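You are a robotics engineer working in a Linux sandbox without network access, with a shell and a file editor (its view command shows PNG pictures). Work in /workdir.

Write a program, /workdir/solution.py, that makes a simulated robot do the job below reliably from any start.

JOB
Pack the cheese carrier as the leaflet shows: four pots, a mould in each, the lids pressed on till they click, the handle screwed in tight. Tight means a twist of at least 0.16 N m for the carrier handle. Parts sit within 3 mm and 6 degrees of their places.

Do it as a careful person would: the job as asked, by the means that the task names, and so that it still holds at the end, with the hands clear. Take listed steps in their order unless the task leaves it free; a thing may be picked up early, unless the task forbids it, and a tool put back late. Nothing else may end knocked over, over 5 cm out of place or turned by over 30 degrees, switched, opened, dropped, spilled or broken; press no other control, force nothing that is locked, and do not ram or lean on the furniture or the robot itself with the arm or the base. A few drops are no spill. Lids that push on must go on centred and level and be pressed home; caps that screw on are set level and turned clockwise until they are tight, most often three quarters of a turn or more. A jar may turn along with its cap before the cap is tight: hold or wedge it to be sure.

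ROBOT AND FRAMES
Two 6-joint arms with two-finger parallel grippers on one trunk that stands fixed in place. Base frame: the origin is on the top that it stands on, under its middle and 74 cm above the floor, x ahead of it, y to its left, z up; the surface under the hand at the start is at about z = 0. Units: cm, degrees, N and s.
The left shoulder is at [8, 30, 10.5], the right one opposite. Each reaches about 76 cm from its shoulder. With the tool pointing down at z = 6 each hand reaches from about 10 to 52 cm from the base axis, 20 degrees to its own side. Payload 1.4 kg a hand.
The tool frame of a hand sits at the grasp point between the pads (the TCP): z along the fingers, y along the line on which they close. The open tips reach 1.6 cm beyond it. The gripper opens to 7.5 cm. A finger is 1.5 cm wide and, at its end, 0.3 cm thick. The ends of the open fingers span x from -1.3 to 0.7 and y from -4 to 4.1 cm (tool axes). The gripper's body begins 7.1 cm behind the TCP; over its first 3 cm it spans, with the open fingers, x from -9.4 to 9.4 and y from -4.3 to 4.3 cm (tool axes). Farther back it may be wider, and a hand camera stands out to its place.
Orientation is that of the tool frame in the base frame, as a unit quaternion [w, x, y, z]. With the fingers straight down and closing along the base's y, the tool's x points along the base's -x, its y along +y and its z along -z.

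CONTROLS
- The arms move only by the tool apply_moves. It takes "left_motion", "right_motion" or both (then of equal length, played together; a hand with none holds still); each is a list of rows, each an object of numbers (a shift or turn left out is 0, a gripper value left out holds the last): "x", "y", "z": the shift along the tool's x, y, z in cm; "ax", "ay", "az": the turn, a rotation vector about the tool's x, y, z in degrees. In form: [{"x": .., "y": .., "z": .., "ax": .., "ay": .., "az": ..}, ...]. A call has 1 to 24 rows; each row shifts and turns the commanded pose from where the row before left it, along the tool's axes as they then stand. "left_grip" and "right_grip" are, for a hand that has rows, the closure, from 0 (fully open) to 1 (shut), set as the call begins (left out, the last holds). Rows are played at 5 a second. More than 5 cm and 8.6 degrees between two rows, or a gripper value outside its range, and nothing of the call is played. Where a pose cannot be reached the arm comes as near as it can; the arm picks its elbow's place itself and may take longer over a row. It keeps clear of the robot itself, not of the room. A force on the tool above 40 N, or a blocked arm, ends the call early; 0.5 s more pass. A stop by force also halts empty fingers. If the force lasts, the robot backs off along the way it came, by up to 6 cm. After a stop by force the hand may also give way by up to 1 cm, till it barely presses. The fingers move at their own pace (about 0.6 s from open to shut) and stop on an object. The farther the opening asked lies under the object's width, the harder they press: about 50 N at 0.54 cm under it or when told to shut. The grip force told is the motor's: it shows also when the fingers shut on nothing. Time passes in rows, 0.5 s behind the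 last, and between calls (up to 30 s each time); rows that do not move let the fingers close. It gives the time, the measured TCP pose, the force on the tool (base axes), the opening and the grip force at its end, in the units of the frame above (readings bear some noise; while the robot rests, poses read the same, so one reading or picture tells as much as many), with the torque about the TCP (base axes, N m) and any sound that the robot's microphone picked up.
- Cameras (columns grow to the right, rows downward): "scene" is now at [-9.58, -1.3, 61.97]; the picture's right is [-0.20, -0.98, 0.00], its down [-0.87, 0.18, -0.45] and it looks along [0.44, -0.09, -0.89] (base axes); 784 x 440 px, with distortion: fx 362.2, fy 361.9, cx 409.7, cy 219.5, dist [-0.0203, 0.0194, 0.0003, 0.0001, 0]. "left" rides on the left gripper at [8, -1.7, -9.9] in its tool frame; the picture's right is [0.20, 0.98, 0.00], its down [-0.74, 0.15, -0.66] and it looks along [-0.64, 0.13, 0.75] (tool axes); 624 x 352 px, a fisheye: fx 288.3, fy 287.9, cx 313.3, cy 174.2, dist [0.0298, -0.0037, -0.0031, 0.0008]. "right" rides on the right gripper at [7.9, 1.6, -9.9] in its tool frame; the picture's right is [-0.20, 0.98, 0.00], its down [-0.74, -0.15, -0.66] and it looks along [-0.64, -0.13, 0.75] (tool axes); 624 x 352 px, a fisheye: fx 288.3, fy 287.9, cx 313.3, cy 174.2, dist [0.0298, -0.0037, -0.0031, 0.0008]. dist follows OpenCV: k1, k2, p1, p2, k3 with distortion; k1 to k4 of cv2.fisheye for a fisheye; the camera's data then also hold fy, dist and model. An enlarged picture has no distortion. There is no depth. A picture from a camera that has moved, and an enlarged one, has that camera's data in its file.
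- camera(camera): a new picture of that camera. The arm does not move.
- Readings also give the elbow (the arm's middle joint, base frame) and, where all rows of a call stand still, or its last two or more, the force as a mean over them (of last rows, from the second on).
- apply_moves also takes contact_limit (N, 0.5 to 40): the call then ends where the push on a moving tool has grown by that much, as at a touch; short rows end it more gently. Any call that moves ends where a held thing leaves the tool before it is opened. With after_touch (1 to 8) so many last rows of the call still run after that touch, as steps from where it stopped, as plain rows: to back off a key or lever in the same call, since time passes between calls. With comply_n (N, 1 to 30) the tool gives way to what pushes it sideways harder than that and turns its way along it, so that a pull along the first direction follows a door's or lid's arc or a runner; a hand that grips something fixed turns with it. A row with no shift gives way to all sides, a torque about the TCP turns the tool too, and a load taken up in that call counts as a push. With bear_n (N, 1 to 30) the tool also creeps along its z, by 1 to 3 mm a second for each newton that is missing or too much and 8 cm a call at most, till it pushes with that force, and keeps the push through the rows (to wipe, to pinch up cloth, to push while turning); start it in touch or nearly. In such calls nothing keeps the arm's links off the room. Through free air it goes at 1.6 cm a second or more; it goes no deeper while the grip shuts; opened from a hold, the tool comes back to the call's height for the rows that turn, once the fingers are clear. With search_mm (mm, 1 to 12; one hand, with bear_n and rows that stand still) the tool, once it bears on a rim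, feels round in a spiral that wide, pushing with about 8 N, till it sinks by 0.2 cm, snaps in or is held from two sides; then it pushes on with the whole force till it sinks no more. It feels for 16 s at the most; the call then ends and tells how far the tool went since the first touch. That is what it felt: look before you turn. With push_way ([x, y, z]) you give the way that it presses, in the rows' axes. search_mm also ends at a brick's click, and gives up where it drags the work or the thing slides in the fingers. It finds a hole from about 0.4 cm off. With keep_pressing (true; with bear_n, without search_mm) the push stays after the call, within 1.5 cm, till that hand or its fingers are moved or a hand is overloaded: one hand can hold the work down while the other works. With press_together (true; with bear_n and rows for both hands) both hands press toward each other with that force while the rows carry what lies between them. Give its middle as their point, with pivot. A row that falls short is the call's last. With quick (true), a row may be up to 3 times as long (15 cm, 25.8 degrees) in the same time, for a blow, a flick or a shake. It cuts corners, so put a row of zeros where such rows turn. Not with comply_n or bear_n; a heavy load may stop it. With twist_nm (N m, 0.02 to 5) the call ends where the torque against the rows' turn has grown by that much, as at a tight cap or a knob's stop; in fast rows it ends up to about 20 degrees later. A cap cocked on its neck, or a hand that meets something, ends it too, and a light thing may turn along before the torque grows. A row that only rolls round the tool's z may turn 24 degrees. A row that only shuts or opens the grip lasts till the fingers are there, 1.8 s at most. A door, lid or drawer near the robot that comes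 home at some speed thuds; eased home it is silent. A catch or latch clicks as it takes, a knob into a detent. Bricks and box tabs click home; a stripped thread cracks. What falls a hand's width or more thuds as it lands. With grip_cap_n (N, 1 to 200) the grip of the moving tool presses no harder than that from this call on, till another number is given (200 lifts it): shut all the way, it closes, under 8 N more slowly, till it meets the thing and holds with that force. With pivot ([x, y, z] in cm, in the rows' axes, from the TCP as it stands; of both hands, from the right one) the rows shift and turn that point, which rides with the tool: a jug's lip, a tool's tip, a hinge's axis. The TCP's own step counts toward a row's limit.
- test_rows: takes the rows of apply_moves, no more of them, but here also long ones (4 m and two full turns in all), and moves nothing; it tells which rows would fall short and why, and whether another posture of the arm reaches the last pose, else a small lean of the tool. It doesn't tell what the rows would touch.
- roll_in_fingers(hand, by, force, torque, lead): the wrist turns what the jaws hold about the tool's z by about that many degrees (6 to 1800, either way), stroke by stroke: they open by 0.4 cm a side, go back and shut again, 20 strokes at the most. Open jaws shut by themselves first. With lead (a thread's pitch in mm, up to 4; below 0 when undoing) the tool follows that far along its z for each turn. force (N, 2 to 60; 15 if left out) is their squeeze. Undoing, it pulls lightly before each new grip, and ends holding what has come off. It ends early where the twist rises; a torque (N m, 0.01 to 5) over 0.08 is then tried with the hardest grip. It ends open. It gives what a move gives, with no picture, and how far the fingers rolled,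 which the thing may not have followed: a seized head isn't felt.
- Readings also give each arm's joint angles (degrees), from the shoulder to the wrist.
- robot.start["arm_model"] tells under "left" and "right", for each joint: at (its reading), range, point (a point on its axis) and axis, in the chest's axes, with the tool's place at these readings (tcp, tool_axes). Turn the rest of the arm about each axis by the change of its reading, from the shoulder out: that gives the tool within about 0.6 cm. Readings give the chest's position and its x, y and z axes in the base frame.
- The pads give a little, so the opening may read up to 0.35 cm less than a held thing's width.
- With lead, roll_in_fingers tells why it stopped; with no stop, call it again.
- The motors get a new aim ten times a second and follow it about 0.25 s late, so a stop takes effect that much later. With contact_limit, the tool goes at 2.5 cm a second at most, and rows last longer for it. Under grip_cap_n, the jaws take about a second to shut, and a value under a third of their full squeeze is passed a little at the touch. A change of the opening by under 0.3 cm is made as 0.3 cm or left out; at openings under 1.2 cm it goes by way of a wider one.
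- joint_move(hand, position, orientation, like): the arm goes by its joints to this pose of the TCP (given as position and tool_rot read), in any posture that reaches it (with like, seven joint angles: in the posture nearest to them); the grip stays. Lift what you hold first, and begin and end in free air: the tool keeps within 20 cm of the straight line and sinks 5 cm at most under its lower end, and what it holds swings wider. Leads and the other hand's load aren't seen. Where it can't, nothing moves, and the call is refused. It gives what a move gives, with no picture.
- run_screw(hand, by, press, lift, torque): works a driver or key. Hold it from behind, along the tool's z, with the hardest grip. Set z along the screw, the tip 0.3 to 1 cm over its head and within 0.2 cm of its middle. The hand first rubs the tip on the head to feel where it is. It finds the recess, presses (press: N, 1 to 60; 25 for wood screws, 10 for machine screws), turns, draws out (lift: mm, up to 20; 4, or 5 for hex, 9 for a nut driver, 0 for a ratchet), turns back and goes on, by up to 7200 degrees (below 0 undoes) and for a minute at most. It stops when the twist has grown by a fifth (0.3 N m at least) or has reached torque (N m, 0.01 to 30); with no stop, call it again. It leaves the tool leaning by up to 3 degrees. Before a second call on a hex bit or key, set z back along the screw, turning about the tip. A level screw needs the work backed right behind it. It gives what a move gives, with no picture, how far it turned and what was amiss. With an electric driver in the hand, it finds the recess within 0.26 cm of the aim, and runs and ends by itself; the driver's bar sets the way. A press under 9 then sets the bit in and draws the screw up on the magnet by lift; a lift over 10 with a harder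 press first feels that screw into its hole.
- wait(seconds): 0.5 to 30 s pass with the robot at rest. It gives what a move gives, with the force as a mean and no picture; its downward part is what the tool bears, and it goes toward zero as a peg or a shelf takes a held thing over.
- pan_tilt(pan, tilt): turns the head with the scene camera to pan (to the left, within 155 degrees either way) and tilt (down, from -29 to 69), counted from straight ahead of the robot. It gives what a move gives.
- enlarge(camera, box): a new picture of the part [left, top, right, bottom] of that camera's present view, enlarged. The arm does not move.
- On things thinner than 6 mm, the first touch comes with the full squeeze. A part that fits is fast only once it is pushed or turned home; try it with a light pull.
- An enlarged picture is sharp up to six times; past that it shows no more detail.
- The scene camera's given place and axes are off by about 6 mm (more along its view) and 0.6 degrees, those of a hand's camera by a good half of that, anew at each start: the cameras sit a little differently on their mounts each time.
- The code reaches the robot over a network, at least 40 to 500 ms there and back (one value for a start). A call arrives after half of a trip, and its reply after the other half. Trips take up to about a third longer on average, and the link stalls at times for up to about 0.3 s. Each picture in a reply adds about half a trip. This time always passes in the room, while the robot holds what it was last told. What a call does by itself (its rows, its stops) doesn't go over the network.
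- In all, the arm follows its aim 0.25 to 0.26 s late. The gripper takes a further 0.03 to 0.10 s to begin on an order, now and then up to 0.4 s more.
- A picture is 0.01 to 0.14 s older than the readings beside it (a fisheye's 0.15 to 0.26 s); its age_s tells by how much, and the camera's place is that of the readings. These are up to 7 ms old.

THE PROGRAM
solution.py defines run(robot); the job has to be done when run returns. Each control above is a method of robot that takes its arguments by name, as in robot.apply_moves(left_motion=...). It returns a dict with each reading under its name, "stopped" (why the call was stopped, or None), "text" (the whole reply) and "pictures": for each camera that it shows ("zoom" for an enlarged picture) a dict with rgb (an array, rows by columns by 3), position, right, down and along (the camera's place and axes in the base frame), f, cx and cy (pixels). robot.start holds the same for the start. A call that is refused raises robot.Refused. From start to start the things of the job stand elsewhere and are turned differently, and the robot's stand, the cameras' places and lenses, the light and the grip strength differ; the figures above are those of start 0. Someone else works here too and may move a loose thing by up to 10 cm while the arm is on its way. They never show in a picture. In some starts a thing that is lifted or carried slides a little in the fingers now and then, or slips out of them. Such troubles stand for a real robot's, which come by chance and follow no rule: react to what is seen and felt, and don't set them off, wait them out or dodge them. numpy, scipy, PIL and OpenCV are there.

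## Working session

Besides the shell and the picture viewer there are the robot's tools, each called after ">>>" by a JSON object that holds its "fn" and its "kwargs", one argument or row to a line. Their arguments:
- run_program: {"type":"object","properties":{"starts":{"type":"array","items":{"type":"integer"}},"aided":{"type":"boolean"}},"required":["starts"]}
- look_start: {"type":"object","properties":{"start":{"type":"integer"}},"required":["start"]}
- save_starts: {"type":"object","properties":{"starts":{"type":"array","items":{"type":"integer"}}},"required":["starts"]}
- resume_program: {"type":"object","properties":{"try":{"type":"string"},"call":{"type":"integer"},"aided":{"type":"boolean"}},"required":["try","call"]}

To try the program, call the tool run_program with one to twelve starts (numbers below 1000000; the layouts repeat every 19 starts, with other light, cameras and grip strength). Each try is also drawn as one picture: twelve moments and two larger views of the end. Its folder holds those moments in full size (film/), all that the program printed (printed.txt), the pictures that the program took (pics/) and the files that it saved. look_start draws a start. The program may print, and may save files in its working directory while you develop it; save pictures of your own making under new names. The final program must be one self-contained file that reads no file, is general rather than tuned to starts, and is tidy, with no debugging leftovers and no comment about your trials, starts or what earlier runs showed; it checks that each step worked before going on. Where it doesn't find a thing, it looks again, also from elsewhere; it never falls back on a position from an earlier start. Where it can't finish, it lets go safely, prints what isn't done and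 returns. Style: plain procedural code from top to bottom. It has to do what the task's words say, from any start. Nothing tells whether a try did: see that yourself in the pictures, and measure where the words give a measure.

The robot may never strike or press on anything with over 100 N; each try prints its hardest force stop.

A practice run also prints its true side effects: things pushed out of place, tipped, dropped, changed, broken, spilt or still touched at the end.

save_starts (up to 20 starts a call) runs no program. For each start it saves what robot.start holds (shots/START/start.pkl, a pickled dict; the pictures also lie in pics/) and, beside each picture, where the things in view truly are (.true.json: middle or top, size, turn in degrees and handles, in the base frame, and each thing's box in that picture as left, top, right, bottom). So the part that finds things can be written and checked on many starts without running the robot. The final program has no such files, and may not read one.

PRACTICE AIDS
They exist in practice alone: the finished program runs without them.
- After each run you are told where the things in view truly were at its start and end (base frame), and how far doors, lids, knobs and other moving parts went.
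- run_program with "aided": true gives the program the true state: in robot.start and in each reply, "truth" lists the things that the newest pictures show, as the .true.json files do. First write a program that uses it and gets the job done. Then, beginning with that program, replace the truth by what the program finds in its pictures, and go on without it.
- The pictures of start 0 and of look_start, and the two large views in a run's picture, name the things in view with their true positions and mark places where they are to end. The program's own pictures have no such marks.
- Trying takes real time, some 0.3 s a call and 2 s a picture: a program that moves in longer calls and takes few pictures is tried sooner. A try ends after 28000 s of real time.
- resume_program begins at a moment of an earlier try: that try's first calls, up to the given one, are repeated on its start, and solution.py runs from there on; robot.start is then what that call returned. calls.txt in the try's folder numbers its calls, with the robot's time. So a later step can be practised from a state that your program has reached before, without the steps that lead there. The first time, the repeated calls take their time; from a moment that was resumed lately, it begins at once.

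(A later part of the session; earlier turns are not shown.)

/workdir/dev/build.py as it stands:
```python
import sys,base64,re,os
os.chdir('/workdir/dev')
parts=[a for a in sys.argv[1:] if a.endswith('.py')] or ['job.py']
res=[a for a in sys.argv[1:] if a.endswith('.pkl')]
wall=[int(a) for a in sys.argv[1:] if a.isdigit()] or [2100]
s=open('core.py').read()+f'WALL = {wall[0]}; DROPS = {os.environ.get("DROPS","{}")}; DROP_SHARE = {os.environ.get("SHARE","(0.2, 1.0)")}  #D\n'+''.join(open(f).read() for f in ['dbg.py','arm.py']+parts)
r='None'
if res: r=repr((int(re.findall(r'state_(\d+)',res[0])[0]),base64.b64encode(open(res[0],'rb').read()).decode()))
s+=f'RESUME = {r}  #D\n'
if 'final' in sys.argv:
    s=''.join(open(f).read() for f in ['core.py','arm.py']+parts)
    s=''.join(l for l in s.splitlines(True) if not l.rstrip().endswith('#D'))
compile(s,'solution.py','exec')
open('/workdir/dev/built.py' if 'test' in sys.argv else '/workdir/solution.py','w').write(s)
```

```bash
cd /workdir/dev; python build.py 3600; grep -n "^WALL" ../solution.py; cat dbg.py
```

```text
361:WALL = 3600; DROPS = {}; DROP_SHARE = (0.2, 1.0)  #D


import pickle, time, os, signal  #D
np.set_printoptions(precision=2, suppress=True, linewidth=200)  #D
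DBG = {"n": 0, "t": time.time(), "log": [], "first": 0}  #D
import builtins  #D
def print(*a, **k):  #D
    if __name__ == "built": return builtins.print(*a, **k)  #D
    with open("log.txt", "a") as f: builtins.print(*a, file=f)  #D
    if str(a[0]).startswith(("Trouble", "Not done", "The carrier", "WATCHDOG")): builtins.print(*a, **k)  #D
def dbg_alarm(*a):  #D
    print("WATCHDOG", flush=True); dbg_flush(); os._exit(3)  #D
signal.signal(signal.SIGALRM, dbg_alarm); signal.alarm(WALL)  #D
def dbg_flush():  #D
    pickle.dump(DBG["log"], open("log.pkl", "wb"))  #D
def dbg(*a):  #D
    print("   ", *[round(x, 2) if isinstance(x, float) else x for x in a])  #D
def dbg_call(name, args, r):  #D
    DBG["n"] += 1  #D
    if time.time() - DBG["t"] > WALL or DBG["n"] - DBG["first"] > 1200: dbg_alarm()  #D
    known = ("stopped", "text", "clock", "pictures", "truth", "chest position", "chest axes", "head pan, tilt", "taken")  #D
    extra = {k: v for k, v in r.items() if k not in known and not k.startswith(("left_", "right_", "stopped")) and "joints allow" not in k}  #D
    if r.get("truth"): DBG["truth"] = r["truth"] if isinstance(r["truth"], list) else r["truth"].get("things", [])  #D
    if name in ("enlarge", "pan_tilt"):  #D
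        return  #D
    DBG["log"].append((DBG["n"], name, args, {k: v for k, v in r.items() if k != "pictures"}))  #D
    hand = args.get("hand") or ("left" if "left_motion" in args else "right")  #D
    opts = {k: (len(v) if k.endswith("motion") else np.round(v, 2) if not isinstance(v, str) else v) for k, v in args.items()}  #D
    print(f"#{DBG['n']} t={r.get('clock')} w={time.time()-DBG['t']:.0f}", name if name != "apply_moves" else "", " ".join(f"{k}={v}" for k, v in opts.items()), "->", r.get(hand + "_position"), "F", r.get(hand + "_contact_force"), "T", r.get(hand + "_torque"), "w", r.get(hand + "_grip_width"), r.get(hand + "_gripper_force"), ("STOP " + str(r["stopped"])) if r["stopped"] else "", extra or "")  #D
def dbg_show(tag, view, items, others=()):  #D
    im = view["rgb"].copy()  #D
    cols = [(255, 255, 0), (255, 0, 255), (0, 255, 255), (0, 255, 0)]  #D
    for i, it in enumerate(items):  #D
        P, _ = outline(view, it, [o for o in list(items) + list(others) if o is not it])  #D
        u, v, seen = in_view(view, project(view, P @ it["R"].T + it["p"]))  #D
        for a, b in zip(u[seen], v[seen]): im[b:b + 2, a:a + 2] = cols[i % 4]  #D
    cv2.putText(im, " ".join(f"{it.get('fit', 0):.2f}" for it in items), (5, im.shape[0] - 8), 0, 0.6, (0, 255, 0), 2)  #D
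    cv2.imwrite(f"v{DBG['n']:03d}_{tag}.jpg", im[:, :, ::-1], [1, 85])  #D
    with open(f"v{DBG['n']:03d}_{tag}.pkl", "wb") as f:  #D
        pickle.dump({"view": {k: view[k] for k in ("position", "right", "down", "along", "f", "cx", "cy")}, "png": cv2.imencode(".png", view["rgb"])[1], "clear": np.packbits(view["clear"]), "items": items, "others": list(others), "truth": DBG["truth"], "placed": list(state["placed"]), "carrier": state["carrier"]}, f)  #D
    print(f"    v{DBG['n']}", tag, "; ".join(f"{it['p']} {it['R'][:, 2]} fit {it.get('fit', 0):.2f}/{it.get('count', 0)}" for it in items[:6]))  #D
def dbg_save(tag):  #D
    keep = {k: v for k, v in state.items() if k not in ("robot", "reading")}  #D
    keep["head"] = {k: v for k, v in keep["head"].items() if k != "rgb"}  #D
    keep["reading"] = {k: v for k, v in state["reading"].items() if k not in ("pictures", "arm_model")}  #D
    pickle.dump(keep, open(f"state_{DBG['n']}.pkl", "wb")); dbg_flush()  #D
    print("SAVED", tag, DBG["n"], flush=True)  #D
def dbg_load():  #D
    if RESUME is None: return False  #D
    import base64  #D
    state.update(pickle.loads(base64.b64decode(RESUME[1]))); DBG["n"] = DBG["first"] = RESUME[0]  #D
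    if not state.get("at work"): state["at work"] = "right" if len(state["placed"]) > 3 else "left"  #D
    for h in SIDE:  #D
        state[h].setdefault("out of reach", [])  #D
        if np.shape(state[h]["skew"]) == (3, 3):  #D
            A = read_axes(h); v = A @ Rotation.from_matrix(state[h]["skew"]).as_rotvec(degrees=True)  #D
            state[h]["skew"] = v @ np.linalg.inv(wrist_axles(h, reading(h, "position"), A)); state["head offset"] = -2.4; state["loose"] = []  #D
    return True  #D
DBG["carries"] = {}; DBG["armed"] = None; DBG["truth"] = []  #D
print("BEGAN", time.strftime("%H:%M:%S"))  #D
def dbg_arm(name):  #D
    k = DBG["carries"][name] = DBG["carries"].get(name, 0) + 1  #D
    if DROPS.get("random") and "done" not in DROPS:  #D
        g = np.random.default_rng(int(abs(state["head"]["position"][1]) * 1e4) + DROPS["random"])  #D
        DROPS.update({"done": 1, "pot": (int(g.integers(1, 8)),), "mould": (int(g.integers(1, 5)),), "lid": (int(g.integers(1, 5)),), ("handle", "rhandle")[int(g.integers(2))]: (1,)})  #D
        print("DROPS", DROPS)  #D
    if k in DROPS.get(name, ()):  #D
        seed = int(abs(state["head"]["position"][0]) * 1e4) + k + len(name) * 17  #D
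        DBG["armed"] = np.random.default_rng(seed).uniform(*DROP_SHARE)  #D
def dbg_drop(hand, rows, jaws):  #D
    if DBG["armed"] is None: return rows  #D
    share, DBG["armed"] = DBG["armed"], None  #D
    n = max(2, int(share * (len(rows) - 2)))  #D
    print("DROP at row", n, "of", len(rows))  #D
    for first in range(0, n, 24): call("apply_moves", **{hand + "_motion": rows[first:min(first + 24, n)]})  #D
    w = float(reading(hand, "grip_width"))  #D
    call("apply_moves", **{hand + "_motion": rows[n:n + 2], hand + "_grip": 1 - min(w + 1.2, OPEN) / OPEN})  #D
    jaws[hand + "_grip"] = 1.0  #D
    return [{"z": 0.0}] * 3  #D
def dbg_true(name, near):  #D
    ts = [t for t in DBG["truth"] if name in t["name"] and (name != "carrier" or "handle" not in t["name"])]  #D
    return min(ts, key=lambda t: np.linalg.norm(np.array(t["centre"]) - near), default=None)  #D
def dbg_truth(view, held, below, place):  #D
    h = dbg_true(held["name"], middle(held)); c = dbg_true("carrier", below["p"])  #D
    if not h or not c: return  #D
    if below["name"] in PARTS:  #D
        b = dbg_true(below["name"], middle(below))  #D
        if not b: return  #D
        tb = np.array(b["centre"])  #D
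    else:  #D
        tb = np.array([*c["centre"][:2], 0]) + turn([0, 0, (c["yaw"] + 45) % 90 - 45]) @ PLACES[place]  #D
    err = (middle(held) - middle(below)) - (np.array(h["centre"]) - tb)  #D
    hand = PARTS[held["name"]]["hand"]; ax = pose(hand)[1]  #D
    print("    AIM", held["name"], place, "lean", round(float(np.degrees(np.arccos(-ax[2, 2])))), "err along/side/up", err @ turn([0, 0, heading_of(ax)]), "true rel", (np.array(h["centre"]) - tb) @ turn([0, 0, heading_of(ax)]), "tilt", h["tilt"], round(tilt_of(held), 1))  #D
```

>>> {"fn": "run_program", "kwargs": {
  "starts": [300,301,302,303,304,305,306,307,308,309,310,311],
  "aided": false
}}

```text
start 300: the program ran to its end; ended at 609 s after 404 calls; force stops 0; side effects: none; picture: runs/020_start300/film.png
truly, at the start (base frame, cm): cheese carrier middle [32.5, 4.1, 1.9], turned -95.0 degrees; cheese pot middle [34.2, 48.0, 3.1], turned -84.0 degrees; cheese mould middle [39.8, -10.9, 3.2], turned -90.0 degrees; cheese pot middle [35.1, 39.7, 3.1], turned -84.0 degrees; cheese mould middle [39.8, -19.3, 3.2], turned -90.0 degrees; cheese pot middle [36.1, 31.3, 3.1], turned -84.0 degrees; cheese mould middle [39.8, -27.7, 3.2], turned -90.0 degrees; cheese pot middle [37.0, 23.0, 3.1], turned -84.0 degrees; cheese mould middle [39.8, -36.1, 3.2], turned -90.0 degrees; cheese lid middle [31.3, -10.9, 1.7], turned -90.0 degrees; cheese lid middle [31.3, -19.3, 1.7], turned -90.0 degrees; cheese lid middle [31.3, -27.7, 1.7], turned -90.0 degrees; cheese lid middle [31.3, -36.1, 1.7], turned -90.0 degrees; carrier handle middle [18.2, -34.2, 1.9], turned 103.0 degrees; steel tray middle [35.6, 35.5, 0.7], turned -84.0 degrees; steel tray middle [31.8, -23.5, 0.7], turned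 -90.0 degrees
truly, at the end (base frame, cm): cheese carrier middle [32.5, 4.2, 1.9], turned -95.0 degrees; cheese pot middle [28.5, 9.0, 3.9], turned -157.0 degrees; cheese mould middle [37.3, 8.3, 5.2], turned -71.0 degrees; cheese pot middle [27.8, 0.2, 3.9], turned -151.0 degrees; cheese mould middle [28.5, 9.1, 5.2], turned -47.0 degrees; cheese pot middle [37.3, 8.2, 3.9], turned -119.0 degrees; cheese mould middle [36.6, -0.6, 5.2], turned -50.0 degrees; cheese pot middle [36.5, -0.6, 3.9], turned -117.0 degrees; cheese mould middle [27.9, 0.2, 5.2], turned -26.0 degrees; cheese lid middle [37.3, 8.3, 8.5], turned -77.0 degrees; cheese lid middle [28.5, 9.1, 8.5], turned -53.0 degrees; cheese lid middle [36.6, -0.6, 8.5], turned -51.0 degrees; cheese lid middle [27.9, 0.2, 8.5], turned -22.0 degrees; carrier handle middle [32.5, 4.2, 8.3], turned -95.0 degrees; steel tray middle [35.6, 35.5, 0.7], turned -84.0 degrees; steel tray middle [31.8, -23.5, 0.7], turned -90.0 degrees
The carrier is packed.

start 301: the program ran to its end; ended at 649 s after 395 calls; force stops 0; side effects: none; picture: runs/020_start301/film.png
truly, at the start (base frame, cm): cheese carrier middle [32.3, 4.0, 1.9], turned -90.0 degrees; cheese pot middle [39.1, 44.1, 3.1], turned -90.0 degrees; cheese mould middle [39.8, -10.9, 3.2], turned -90.0 degrees; cheese pot middle [39.1, 35.7, 3.1], turned -90.0 degrees; cheese mould middle [39.8, -19.3, 3.2], turned -90.0 degrees; cheese pot middle [39.1, 27.3, 3.1], turned -90.0 degrees; cheese mould middle [41.4, -28.6, 3.2], turned -15.0 degrees; cheese pot middle [39.1, 18.9, 3.1], turned -90.0 degrees; cheese mould middle [39.8, -36.1, 3.2], turned -90.0 degrees; cheese lid middle [31.3, -10.9, 1.7], turned -90.0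 degrees; cheese lid middle [31.3, -19.3, 1.7], turned -90.0 degrees; cheese lid middle [31.3, -27.7, 1.7], turned -90.0 degrees; cheese lid middle [31.3, -36.1, 1.7], turned -90.0 degrees; carrier handle middle [23.3, -38.1, 2.1], turned -8.0 degrees; steel tray middle [39.1, 31.5, 0.7], turned -90.0 degrees; steel tray middle [31.8, -23.5, 0.7], turned -90.0 degrees
truly, at the end (base frame, cm): cheese carrier middle [32.3, 4.0, 1.9], turned -90.0 degrees; cheese pot middle [28.0, 8.5, 3.9], turned -159.0 degrees; cheese mould middle [36.8, 8.5, 5.2], turned -68.0 degrees; cheese pot middle [28.0, -0.4, 3.9], turned -154.0 degrees; cheese mould middle [28.1, 8.5, 5.2], turned -62.0 degrees; cheese pot middle [36.8, 8.5, 3.9], turned -119.0 degrees; cheese mould middle [36.8, -0.2, 5.2], turned 21.0 degrees; cheese pot middle [36.7, -0.3, 3.9], turned -117.0 degrees; cheese mould middle [28.1, -0.4, 5.2], turned -26.0 degrees; cheese lid middle [36.8, 8.5, 8.5], turned -77.0 degrees; cheese lid middle [28.1, 8.5, 8.5], turned -53.0 degrees; cheese lid middle [36.8, -0.2, 8.5], turned -51.0 degrees; cheese lid middle [28.1, -0.4, 8.5], turned -82.0 degrees; carrier handle middle [32.3, 4.0, 8.3], turned -71.0 degrees; steel tray middle [39.1, 31.5, 0.7], turned -90.0 degrees; steel tray middle [31.8, -23.5, 0.7], turned -90.0 degrees
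The carrier is packed.

start 302: the program ran to its end; ended at 710 s after 407 calls; force stops 0; side effects: none; picture: runs/020_start302/film.png
truly, at the start (base frame, cm): cheese carrier middle [32.9, 3.5, 1.9], turned -93.0 degrees; cheese pot middle [38.1, 45.1, 3.1], turned -68.0 degrees; cheese mould middle [39.8, -10.9, 3.2], turned -90.0 degrees; cheese pot middle [39.1, 35.7, 3.1], turned -90.0 degrees; cheese mould middle [39.8, -19.3, 3.2], turned -90.0 degrees; cheese pot middle [37.9, 27.7, 3.1], turned 21.0 degrees; cheese mould middle [39.8, -27.7, 3.2], turned -90.0 degrees; cheese pot middle [39.1, 18.9, 3.1], turned -90.0 degrees; cheese mould middle [40.6, -37.3, 3.2], turned 82.0 degrees; cheese lid middle [31.3, -10.9, 1.7], turned -90.0 degrees; cheese lid middle [31.3, -19.3, 1.7], turned -90.0 degrees; cheese lid middle [31.3, -27.7, 1.7], turned -90.0 degrees; cheese lid middle [31.3, -36.1, 1.7], turned -90.0 degrees; carrier handle middle [23.8, -33.4, 2.1], turned -75.0 degrees; steel tray middle [39.1, 31.5, 0.7], turned -90.0 degrees; steel tray middle [31.8, -23.5, 0.7], turned -90.0 degrees
truly, at the end (base frame, cm): cheese carrier middle [32.9, 3.6, 1.9], turned -93.0 degrees; cheese pot middle [28.8, 8.3, 3.9], turned -138.0 degrees; cheese mould middle [37.6, 7.7, 5.2], turned -71.0 degrees; cheese pot middle [28.3, -0.5, 3.9], turned -155.0 degrees; cheese mould middle [28.8, 8.4, 5.2], turned -49.0 degrees; cheese pot middle [37.6, 7.7, 3.9], turned -27.0 degrees; cheese mould middle [37.2, -1.1, 5.2], turned -57.0 degrees; cheese pot middle [37.1, -1.1, 3.9], turned -119.0 degrees; cheese mould middle [28.3, -0.4, 5.2], turned 143.0 degrees; cheese lid middle [37.6, 7.7, 8.5], turned -77.0 degrees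; cheese lid middle [28.8, 8.4, 8.5], turned -55.0 degrees; cheese lid middle [37.2, -1.1, 8.5], turned -53.0 degrees; cheese lid middle [28.3, -0.4, 8.5], turned -25.0 degrees; carrier handle middle [32.9, 3.6, 8.3], turned -89.0 degrees; steel tray middle [31.8, -23.5, 0.7], turned -90.0 degrees; steel tray middle [39.1, 31.5, 0.7], turned -90.0 degrees
The carrier is packed.

start 303: the program ran to its end; ended at 669 s after 430 calls; force stops 0; side effects: none; picture: runs/020_start303/film.png
truly, at the start (base frame, cm): cheese carrier middle [32.3, -16.0, 1.9], turned -90.0 degrees; cheese pot middle [37.1, 23.6, 3.1], turned -95.0 degrees; cheese mould middle [39.8, -30.9, 3.2], turned -90.0 degrees; cheese pot middle [39.1, 15.7, 3.1], turned -90.0 degrees; cheese mould middle [39.8, -39.3, 3.2], turned -90.0 degrees; cheese pot middle [39.1, 7.3, 3.1], turned -90.0 degrees; cheese mould middle [39.8, -47.7, 3.2], turned -90.0 degrees; cheese pot middle [39.1, -1.1, 3.1], turned -90.0 degrees; cheese mould middle [39.8, -56.1, 3.2], turned -90.0 degrees; cheese lid middle [31.3, -30.9, 1.7], turned -90.0 degrees; cheese lid middle [31.3, -39.3, 1.7], turned -90.0 degrees; cheese lid middle [25.4, -48.2, 1.7], turned 113.0 degrees; cheese lid middle [31.3, -56.1, 1.7], turned -90.0 degrees; carrier handle middle [4.6, -49.6, 1.5], turned -125.0 degrees; blue t-shirt middle [56.9, 21.6, 3.3], its own corners (two of the hem, then the upper outer ends) [[50.4, 21.4, 0.1], [55.8, 21.0, 0.1], [60.5, 11.8, 0.1], [51.6, 28.9, 0.1]], the middle of its top edge [63.6, 20.5, 0.2], 18% lying open; steel tray middle [39.1, 11.5, 0.7], turned -90.0 degrees
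truly, at the end (base frame, cm): cheese carrier middle [32.3, -16.0, 1.9], turned -90.0 degrees; cheese pot middle [27.9, -11.6, 3.9], turned -146.0 degrees; cheese mould middle [36.9, -11.5, 5.2], turned -58.0 degrees; cheese pot middle [36.8, -11.6, 3.9], turned -121.0 degrees; cheese mould middle [36.7, -20.5, 5.2], turned -59.0 degrees; cheese pot middle [28.0, -20.4, 3.9], turned -125.0 degrees; cheese mould middle [27.8, -11.7, 5.2], turned -23.0 degrees; cheese pot middle [36.7, -20.4, 3.9], turned -106.0 degrees; cheese mould middle [28.1, -20.5, 5.2], turned -28.0 degrees; cheese lid middle [36.9, -11.5, 8.5], turned -57.0 degrees; cheese lid middle [36.7, -20.5, 8.5], turned -54.0 degrees; cheese lid middle [27.8, -11.7, 8.5], turned -165.0 degrees; cheese lid middle [28.1, -20.5, 8.5], turned -21.0 degrees; carrier handle middle [32.3, -16.0, 8.3], turned -82.0 degrees; steel tray middle [31.8, -43.5, 0.7], turned -90.0 degrees; steel tray middle [39.0, 11.5, 0.7], turned -90.0 degrees
Trouble: the pot slipped out of the fingers
The carrier is packed.

start 304: the program ran to its end; ended at 790 s after 469 calls; force stops 0; side effects: none; picture: runs/020_start304/film.png
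truly, at the start (base frame, cm): cheese carrier middle [33.4, -6.1, 1.9], turned -95.0 degrees; cheese pot middle [38.1, 39.3, 3.1], turned -96.0 degrees; cheese mould middle [39.8, -20.9, 3.2], turned -90.0 degrees; cheese pot middle [37.4, 29.5, 3.1], turned -10.0 degrees; cheese mould middle [39.8, -29.3, 3.2], turned -90.0 degrees; cheese pot middle [36.5, 22.6, 3.1], turned -96.0 degrees; cheese mould middle [39.8, -37.7, 3.2], turned -90.0 degrees; cheese pot middle [35.7, 14.3, 3.1], turned -96.0 degrees; cheese mould middle [39.8, -46.1, 3.2], turned -90.0 degrees; cheese lid middle [31.3, -20.9, 1.7], turned -90.0 degrees; cheese lid middle [31.3, -29.3, 1.7], turned -90.0 degrees; cheese lid middle [31.3, -37.7, 1.7], turned -90.0 degrees; cheese lid middle [31.3, -46.0, 1.7], turned -90.0 degrees; carrier handle middle [24.8, -45.3, 2.0], turned 51.0 degrees; steel tray middle [36.9, 26.8, 0.7], turned -96.0 degrees; steel tray middle [31.8, -33.5, 0.7], turned -90.0 degrees
truly, at the end (base frame, cm): cheese carrier middle [33.4, -6.1, 1.9], turned -95.0 degrees; cheese pot middle [29.6, -1.2, 3.9], turned -163.0 degrees; cheese mould middle [38.3, -2.0, 5.2], turned -65.0 degrees; cheese pot middle [38.3, -2.0, 3.9], turned -52.0 degrees; cheese mould middle [29.6, -1.2, 5.2], turned -9.0 degrees; cheese pot middle [28.7, -10.0, 3.9], turned -112.0 degrees; cheese mould middle [37.6, -10.7, 5.2], turned -48.0 degrees; cheese pot middle [37.5, -10.8, 3.9], turned -119.0 degrees; cheese mould middle [28.8, -10.1, 5.2], turned -26.0 degrees; cheese lid middle [38.3, -2.0, 8.5], turned -69.0 degrees; cheese lid middle [29.6, -1.2, 8.5], turned -43.0 degrees; cheese lid middle [37.6, -10.7, 8.5], turned -44.0 degrees; cheese lid middle [28.8, -10.1,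 8.5], turned -19.0 degrees; carrier handle middle [33.4, -6.1, 8.3], turned -116.0 degrees; steel tray middle [31.8, -33.5, 0.7], turned -90.0 degrees; steel tray middle [36.9, 26.8, 0.7], turned -96.0 degrees
Trouble: the lid has turned too far in the fingers
The carrier is packed.

start 305: the program ran to its end; ended at 664 s after 429 calls; force stops 0; side effects: none; picture: runs/020_start305/film.png
truly, at the start (base frame, cm): cheese carrier middle [35.1, 4.4, 1.9], turned -92.0 degrees; cheese pot middle [40.7, 43.5, 3.1], turned 94.0 degrees; cheese mould middle [39.8, -10.9, 3.2], turned -90.0 degrees; cheese pot middle [39.1, 35.7, 3.1], turned -90.0 degrees; cheese mould middle [39.8, -19.3, 3.2], turned -90.0 degrees; cheese pot middle [39.1, 27.3, 3.1], turned -90.0 degrees; cheese mould middle [39.8, -27.7, 3.2], turned -90.0 degrees; cheese pot middle [39.1, 18.9, 3.1], turned -90.0 degrees; cheese mould middle [39.8, -36.1, 3.2], turned -90.0 degrees; cheese lid middle [31.3, -10.9, 1.7], turned -90.0 degrees; cheese lid middle [31.3, -19.3, 1.7], turned -90.0 degrees; cheese lid middle [31.3, -27.7, 1.7], turned -90.0 degrees; cheese lid middle [31.3, -36.1, 1.7], turned -90.0 degrees; carrier handle middle [21.3, -37.2, 2.0], turned 167.0 degrees; steel tray middle [39.1, 31.5, 0.7], turned -90.0 degrees; steel tray middle [31.8, -23.5, 0.7], turned -90.0 degrees
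truly, at the end (base frame, cm): cheese carrier middle [35.1, 4.5, 1.9], turned -92.0 degrees; cheese pot middle [31.0, 9.1, 3.9], turned 29.0 degrees; cheese mould middle [39.9, 8.8, 5.2], turned -71.0 degrees; cheese pot middle [30.5, 0.3, 3.9], turned -170.0 degrees; cheese mould middle [31.0, 9.1, 5.2], turned -51.0 degrees; cheese pot middle [39.8, 8.8, 3.9], turned -119.0 degrees; cheese mould middle [39.6, -0.2, 5.2], turned -54.0 degrees; cheese pot middle [39.5, -0.1, 3.9], turned -114.0 degrees; cheese mould middle [30.5, 0.4, 5.2], turned -30.0 degrees; cheese lid middle [39.9, 8.8, 8.5], turned -76.0 degrees; cheese lid middle [31.0, 9.1, 8.5], turned -57.0 degrees; cheese lid middle [39.6, -0.2, 8.5], turned -55.0 degrees; cheese lid middle [30.5, 0.4, 8.5], turned -28.0 degrees; carrier handle middle [35.1, 4.5, 8.3], turned -73.0 degrees; steel tray middle [39.1, 31.5, 0.7], turned -90.0 degrees; steel tray middle [31.8, -23.5, 0.7], turned -90.0 degrees
The carrier is packed.

start 306: the program ran to its end; ended at 726 s after 428 calls; force stops 0; side effects: none; picture: runs/020_start306/film.png
truly, at the start (base frame, cm): cheese carrier middle [34.3, -15.4, 1.9], turned -91.0 degrees; cheese pot middle [39.1, 24.1, 3.1], turned -90.0 degrees; cheese mould middle [39.8, -30.9, 3.2], turned -90.0 degrees; cheese pot middle [37.7, 15.6, 3.1], turned 31.0 degrees; cheese mould middle [39.8, -39.3, 3.2], turned -90.0 degrees; cheese pot middle [39.1, 7.3, 3.1], turned -90.0 degrees; cheese mould middle [39.8, -47.7, 3.2], turned -90.0 degrees; cheese pot middle [39.1, -1.1, 3.1], turned -90.0 degrees; cheese mould middle [39.8, -56.1, 3.2], turned -90.0 degrees; cheese lid middle [31.3, -30.9, 1.7], turned -90.0 degrees; cheese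 lid middle [31.3, -39.3, 1.7], turned -90.0 degrees; cheese lid middle [25.4, -48.0, 1.7], turned 92.0 degrees; cheese lid middle [31.3, -56.1, 1.7], turned -90.0 degrees; carrier handle middle [3.5, -49.6, 1.5], turned -100.0 degrees; blue t-shirt middle [56.9, 21.6, 3.3], its own corners (two of the hem, then the upper outer ends) [[50.4, 21.4, 0.1], [55.8, 21.0, 0.1], [60.5, 11.8, 0.1], [51.6, 28.9, 0.1]], the middle of its top edge [63.6, 20.5, 0.2], 18% lying open; steel tray middle [39.1, 11.5, 0.7], turned -90.0 degrees
truly, at the end (base frame, cm): cheese carrier middle [34.3, -15.4, 1.9], turned -91.0 degrees; cheese pot middle [30.0, -11.1, 3.9], turned -140.0 degrees; cheese mould middle [38.9, -11.1, 5.2], turned -59.0 degrees; cheese pot middle [38.8, -11.1, 3.9], turned 4.0 degrees; cheese mould middle [38.8, -20.0, 5.2], turned -57.0 degrees; cheese pot middle [30.0, -19.9, 3.9], turned -119.0 degrees; cheese mould middle [30.1, -11.2, 5.2], turned -43.0 degrees; cheese pot middle [38.7, -20.0, 3.9], turned -104.0 degrees; cheese mould middle [30.0, -19.9, 5.2], turned -28.0 degrees; cheese lid middle [38.9, -11.1, 8.5], turned -58.0 degrees; cheese lid middle [38.8, -20.0, 8.5], turned -53.0 degrees; cheese lid middle [30.1, -11.2, 8.5], turned 173.0 degrees; cheese lid middle [30.0, -19.9, 8.5], turned -20.0 degrees; carrier handle middle [34.3, -15.4, 8.3], turned -67.0 degrees; steel tray middle [31.8, -43.5, 0.7], turned -90.0 degrees; steel tray middle [39.1, 11.5, 0.7], turned -90.0 degrees
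The carrier is packed.

start 307: the program ran to its end; ended at 703 s after 397 calls; force stops 0; side effects: none; picture: runs/020_start307/film.png
truly, at the start (base frame, cm): cheese carrier middle [33.7, 4.2, 1.9], turned -96.0 degrees; cheese pot middle [33.1, 48.3, 3.1], turned -82.0 degrees; cheese mould middle [39.8, -10.9, 3.2], turned -90.0 degrees; cheese pot middle [34.3, 40.0, 3.1], turned -82.0 degrees; cheese mould middle [39.8, -19.3, 3.2], turned -90.0 degrees; cheese pot middle [35.5, 31.7, 3.1], turned -82.0 degrees; cheese mould middle [38.1, -27.2, 3.2], turned 51.0 degrees; cheese pot middle [36.6, 23.4, 3.1], turned -82.0 degrees; cheese mould middle [39.8, -36.1, 3.2], turned -90.0 degrees; cheese lid middle [31.3, -10.9, 1.7], turned -90.0 degrees; cheese lid middle [31.3, -19.3, 1.7], turned -90.0 degrees; cheese lid middle [28.0, -27.0, 1.7], turned 107.0 degrees; cheese lid middle [31.3, -36.1, 1.7], turned -90.0 degrees; carrier handle middle [23.4, -34.3, 2.1], turned 87.0 degrees; steel tray middle [34.9, 35.9, 0.7], turned -82.0 degrees; steel tray middle [31.8, -23.5, 0.7], turned -90.0 degrees
truly, at the end (base frame, cm): cheese carrier middle [33.7, 4.2, 1.9], turned -96.0 degrees; cheese pot middle [29.9, 9.1, 3.9], turned -152.0 degrees; cheese mould middle [38.6, 8.1, 5.2], turned -71.0 degrees; cheese pot middle [29.0, 0.3, 3.9], turned -169.0 degrees; cheese mould middle [29.9, 9.1, 5.2], turned -50.0 degrees; cheese pot middle [38.6, 8.1, 3.9], turned -120.0 degrees; cheese mould middle [37.8, -0.7, 5.2], turned 86.0 degrees; cheese pot middle [37.7, -0.6, 3.9], turned -116.0 degrees; cheese mould middle [29.1, 0.3, 5.2], turned -30.0 degrees; cheese lid middle [38.6, 8.1, 8.5], turned -78.0 degrees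; cheese lid middle [29.9, 9.1, 8.5], turned -55.0 degrees; cheese lid middle [37.8, -0.7, 8.5], turned 140.0 degrees; cheese lid middle [29.1, 0.3, 8.5], turned -26.0 degrees; carrier handle middle [33.7, 4.2, 8.3], turned -96.0 degrees; steel tray middle [34.9, 35.9, 0.7], turned -82.0 degrees; steel tray middle [31.8, -23.5, 0.7], turned -90.0 degrees
The carrier is packed.

start 308: the program ran to its end; ended at 784 s after 443 calls; force stops 0; side effects: none; picture: runs/020_start308/film.png
truly, at the start (base frame, cm): cheese carrier middle [32.3, -16.0, 1.9], turned -90.0 degrees; cheese pot middle [37.9, 25.1, 3.1], turned 147.0 degrees; cheese mould middle [39.8, -30.9, 3.2], turned -90.0 degrees; cheese pot middle [39.1, 15.7, 3.1], turned -90.0 degrees; cheese mould middle [39.8, -39.3, 3.2], turned -90.0 degrees; cheese pot middle [39.1, 7.3, 3.1], turned -90.0 degrees; cheese mould middle [39.8, -47.7, 3.2], turned -90.0 degrees; cheese pot middle [39.1, -1.1, 3.1], turned -90.0 degrees; cheese mould middle [39.8, -56.1, 3.2], turned -90.0 degrees; cheese lid middle [31.3, -30.9, 1.7], turned -90.0 degrees; cheese lid middle [25.0, -39.5, 1.7], turned -12.0 degrees; cheese lid middle [31.3, -47.7, 1.7], turned -90.0 degrees; cheese lid middle [31.3, -56.1, 1.7], turned -90.0 degrees; carrier handle middle [10.5, -48.3, 1.5], turned -115.0 degrees; blue t-shirt middle [56.9, 21.6, 3.3], its own corners (two of the hem, then the upper outer ends) [[50.4, 21.4, 0.1], [55.8, 21.0, 0.1], [60.5, 11.8, 0.1], [51.6, 28.9, 0.1]], the middle of its top edge [63.6, 20.5, 0.2], 18% lying open; steel tray middle [39.1, 11.5, 0.7], turned -90.0 degrees
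truly, at the end (base frame, cm): cheese carrier middle [32.3, -16.0, 1.9], turned -90.0 degrees; cheese pot middle [28.0, -11.6, 3.9], turned 94.0 degrees; cheese mould middle [36.8, -11.7, 5.2], turned -59.0 degrees; cheese pot middle [36.8, -11.6, 3.9], turned -121.0 degrees; cheese mould middle [36.8, -20.6, 5.2], turned -62.0 degrees; cheese pot middle [28.0, -20.5, 3.9], turned -121.0 degrees; cheese mould middle [28.1, -11.7, 5.2], turned -23.0 degrees; cheese pot middle [36.8, -20.5, 3.9], turned -108.0 degrees; cheese mould middle [28.0, -20.6, 5.2], turned -31.0 degrees; cheese lid middle [36.8, -11.7, 8.5], turned -58.0 degrees; cheese lid middle [36.8, -20.6, 8.5], turned 29.0 degrees; cheese lid middle [28.1, -11.7, 8.5], turned -18.0 degrees; cheese lid middle [28.0, -20.6, 8.5], turned -25.0 degrees; carrier handle middle [32.3, -16.0, 8.3], turned -82.0 degrees; steel tray middle [31.8, -43.5, 0.7], turned -90.0 degrees; steel tray middle [39.1, 11.5, 0.7], turned -90.0 degrees
The carrier is packed.

start 309: the program ran to its end; ended at 607 s after 389 calls; force stops 0; side effects: none; picture: runs/020_start309/film.png
truly, at the start (base frame, cm): cheese carrier middle [32.3, -1.0, 1.9], turned -90.0 degrees; cheese pot middle [39.1, 39.1, 3.1], turned -90.0 degrees; cheese mould middle [39.8, -15.9, 3.2], turned -90.0 degrees; cheese pot middle [39.1, 30.7, 3.1], turned -90.0 degrees; cheese mould middle [39.8, -24.3, 3.2], turned -90.0 degrees; cheese pot middle [39.1, 22.3, 3.1], turned -90.0 degrees; cheese mould middle [39.8, -32.7, 3.2], turned -90.0 degrees; cheese pot middle [39.1, 13.9, 3.1], turned -90.0 degrees; cheese mould middle [39.8, -41.1, 3.2], turned -90.0 degrees; cheese lid middle [31.3, -15.9, 1.7], turned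 -90.0 degrees; cheese lid middle [31.3, -24.3, 1.7], turned -90.0 degrees; cheese lid middle [31.3, -32.7, 1.7], turned -90.0 degrees; cheese lid middle [31.3, -41.1, 1.7], turned -90.0 degrees; carrier handle middle [22.7, -38.2, 2.1], turned 100.0 degrees; steel tray middle [39.1, 26.5, 0.7], turned -90.0 degrees; steel tray middle [31.8, -28.5, 0.7], turned -90.0 degrees
truly, at the end (base frame, cm): cheese carrier middle [32.3, -1.0, 1.9], turned -90.0 degrees; cheese pot middle [28.0, 3.5, 3.9], turned -153.0 degrees; cheese mould middle [36.9, 3.3, 5.2], turned -67.0 degrees; cheese pot middle [36.8, 3.4, 3.9], turned -123.0 degrees; cheese mould middle [28.0, 3.6, 5.2], turned -44.0 degrees; cheese pot middle [27.9, -5.3, 3.9], turned -133.0 degrees; cheese mould middle [36.9, -5.3, 5.2], turned -47.0 degrees; cheese pot middle [36.8, -5.3, 3.9], turned -115.0 degrees; cheese mould middle [27.8, -5.3, 5.2], turned -24.0 degrees; cheese lid middle [36.9, 3.3, 8.5], turned -71.0 degrees; cheese lid middle [28.0, 3.6, 8.5], turned -47.0 degrees; cheese lid middle [36.9, -5.3, 8.5], turned -46.0 degrees; cheese lid middle [27.8, -5.3, 8.5], turned -19.0 degrees; carrier handle middle [32.3, -1.0, 8.3], turned -89.0 degrees; steel tray middle [31.8, -28.5, 0.7], turned -90.0 degrees; steel tray middle [39.1, 26.5, 0.7], turned -90.0 degrees
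The carrier is packed.

start 310: the program ran to its end; ended at 641 s after 405 calls; force stops 0; side effects: none; picture: runs/020_start310/film.png
truly, at the start (base frame, cm): cheese carrier middle [33.7, 4.4, 1.9], turned -92.0 degrees; cheese pot middle [39.1, 44.1, 3.1], turned -90.0 degrees; cheese mould middle [39.8, -10.9, 3.2], turned -90.0 degrees; cheese pot middle [39.1, 35.7, 3.1], turned -90.0 degrees; cheese mould middle [39.8, -19.3, 3.2], turned -90.0 degrees; cheese pot middle [39.1, 27.3, 3.1], turned -90.0 degrees; cheese mould middle [39.8, -27.7, 3.2], turned -90.0 degrees; cheese pot middle [39.1, 18.9, 3.1], turned -90.0 degrees; cheese mould middle [39.8, -36.1, 3.2], turned -90.0 degrees; cheese lid middle [31.3, -10.9, 1.7], turned -90.0 degrees; cheese lid middle [31.3, -19.3, 1.7], turned -90.0 degrees; cheese lid middle [31.3, -27.7, 1.7], turned -90.0 degrees; cheese lid middle [31.3, -36.1, 1.7], turned -90.0 degrees; carrier handle middle [25.0, -38.1, 2.0], turned -21.0 degrees; steel tray middle [39.1, 31.5, 0.7], turned -90.0 degrees; steel tray middle [31.8, -23.5, 0.7], turned -90.0 degrees
truly, at the end (base frame, cm): cheese carrier middle [33.7, 4.4, 1.9], turned -92.0 degrees; cheese pot middle [29.5, 9.0, 3.9], turned -159.0 degrees; cheese mould middle [38.4, 8.7, 5.2], turned -70.0 degrees; cheese pot middle [29.2, 0.2, 3.9], turned -153.0 degrees; cheese mould middle [29.5, 9.1, 5.2], turned -49.0 degrees; cheese pot middle [38.3, 8.6, 3.9], turned -120.0 degrees; cheese mould middle [38.1, 0.0, 5.2], turned -53.0 degrees; cheese pot middle [38.0, -0.1, 3.9], turned -117.0 degrees; cheese mould middle [29.2, 0.3, 5.2], turned -29.0 degrees; cheese lid middle [38.4, 8.7, 8.5], turned -77.0 degrees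; cheese lid middle [29.5, 9.1, 8.5], turned -56.0 degrees; cheese lid middle [38.1, 0.0, 8.5], turned -55.0 degrees; cheese lid middle [29.2, 0.3, 8.5], turned -27.0 degrees; carrier handle middle [33.7, 4.4, 8.3], turned -85.0 degrees; steel tray middle [39.1, 31.5, 0.7], turned -90.0 degrees; steel tray middle [31.8, -23.5, 0.7], turned -90.0 degrees
The carrier is packed.

start 311: the program ran to its end; ended at 840 s after 403 calls; force stops 0; side effects: none; picture: runs/020_start311/film.png
truly, at the start (base frame, cm): cheese carrier middle [32.3, 4.0, 1.9], turned -90.0 degrees; cheese pot middle [39.1, 44.1, 3.1], turned -90.0 degrees; cheese mould middle [39.8, -10.9, 3.2], turned -90.0 degrees; cheese pot middle [39.1, 35.7, 3.1], turned -90.0 degrees; cheese mould middle [39.8, -19.3, 3.2], turned -90.0 degrees; cheese pot middle [37.8, 26.9, 3.1], turned -156.0 degrees; cheese mould middle [39.8, -27.7, 3.2], turned -90.0 degrees; cheese pot middle [39.1, 18.9, 3.1], turned -90.0 degrees; cheese mould middle [39.8, -36.1, 3.2], turned -90.0 degrees; cheese lid middle [31.3, -10.9, 1.7], turned -90.0 degrees; cheese lid middle [31.3, -19.3, 1.7], turned -90.0 degrees; cheese lid middle [31.3, -27.7, 1.7], turned -90.0 degrees; cheese lid middle [31.3, -36.1, 1.7], turned -90.0 degrees; carrier handle middle [23.7, -25.1, 2.1], turned -97.0 degrees; steel tray middle [39.1, 31.5, 0.7], turned -90.0 degrees; steel tray middle [31.8, -23.5, 0.7], turned -90.0 degrees
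truly, at the end (base frame, cm): cheese carrier middle [32.3, 4.0, 1.9], turned -90.0 degrees; cheese pot middle [27.9, 8.5, 3.9], turned -157.0 degrees; cheese mould middle [36.8, 8.5, 5.2], turned -68.0 degrees; cheese pot middle [27.9, -0.4, 3.9], turned -154.0 degrees; cheese mould middle [27.9, 8.6, 5.2], turned -48.0 degrees; cheese pot middle [36.7, 8.4, 3.9], turned 175.0 degrees; cheese mould middle [36.7, -0.3, 5.2], turned -51.0 degrees; cheese pot middle [36.8, -0.3, 3.9], turned -116.0 degrees; cheese mould middle [28.0, -0.3, 5.2], turned -28.0 degrees; cheese lid middle [36.8, 8.5, 8.5], turned -75.0 degrees; cheese lid middle [27.9, 8.6, 8.5], turned -53.0 degrees; cheese lid middle [36.7, -0.3, 8.5], turned -54.0 degrees; cheese lid middle [28.0, -0.3, 8.5], turned -26.0 degrees; carrier handle middle [23.9, -25.1, 2.0], turned -11.0 degrees; steel tray middle [31.8, -23.5, 0.7], turned -90.0 degrees; steel tray middle [39.1, 31.5, 0.7], turned -90.0 degrees
Trouble: no handle is to be seen
Trouble: no handle is to be seen
Trouble: no handle is to be seen
Trouble: no handle is to be seen
Not done: 1 handle
```

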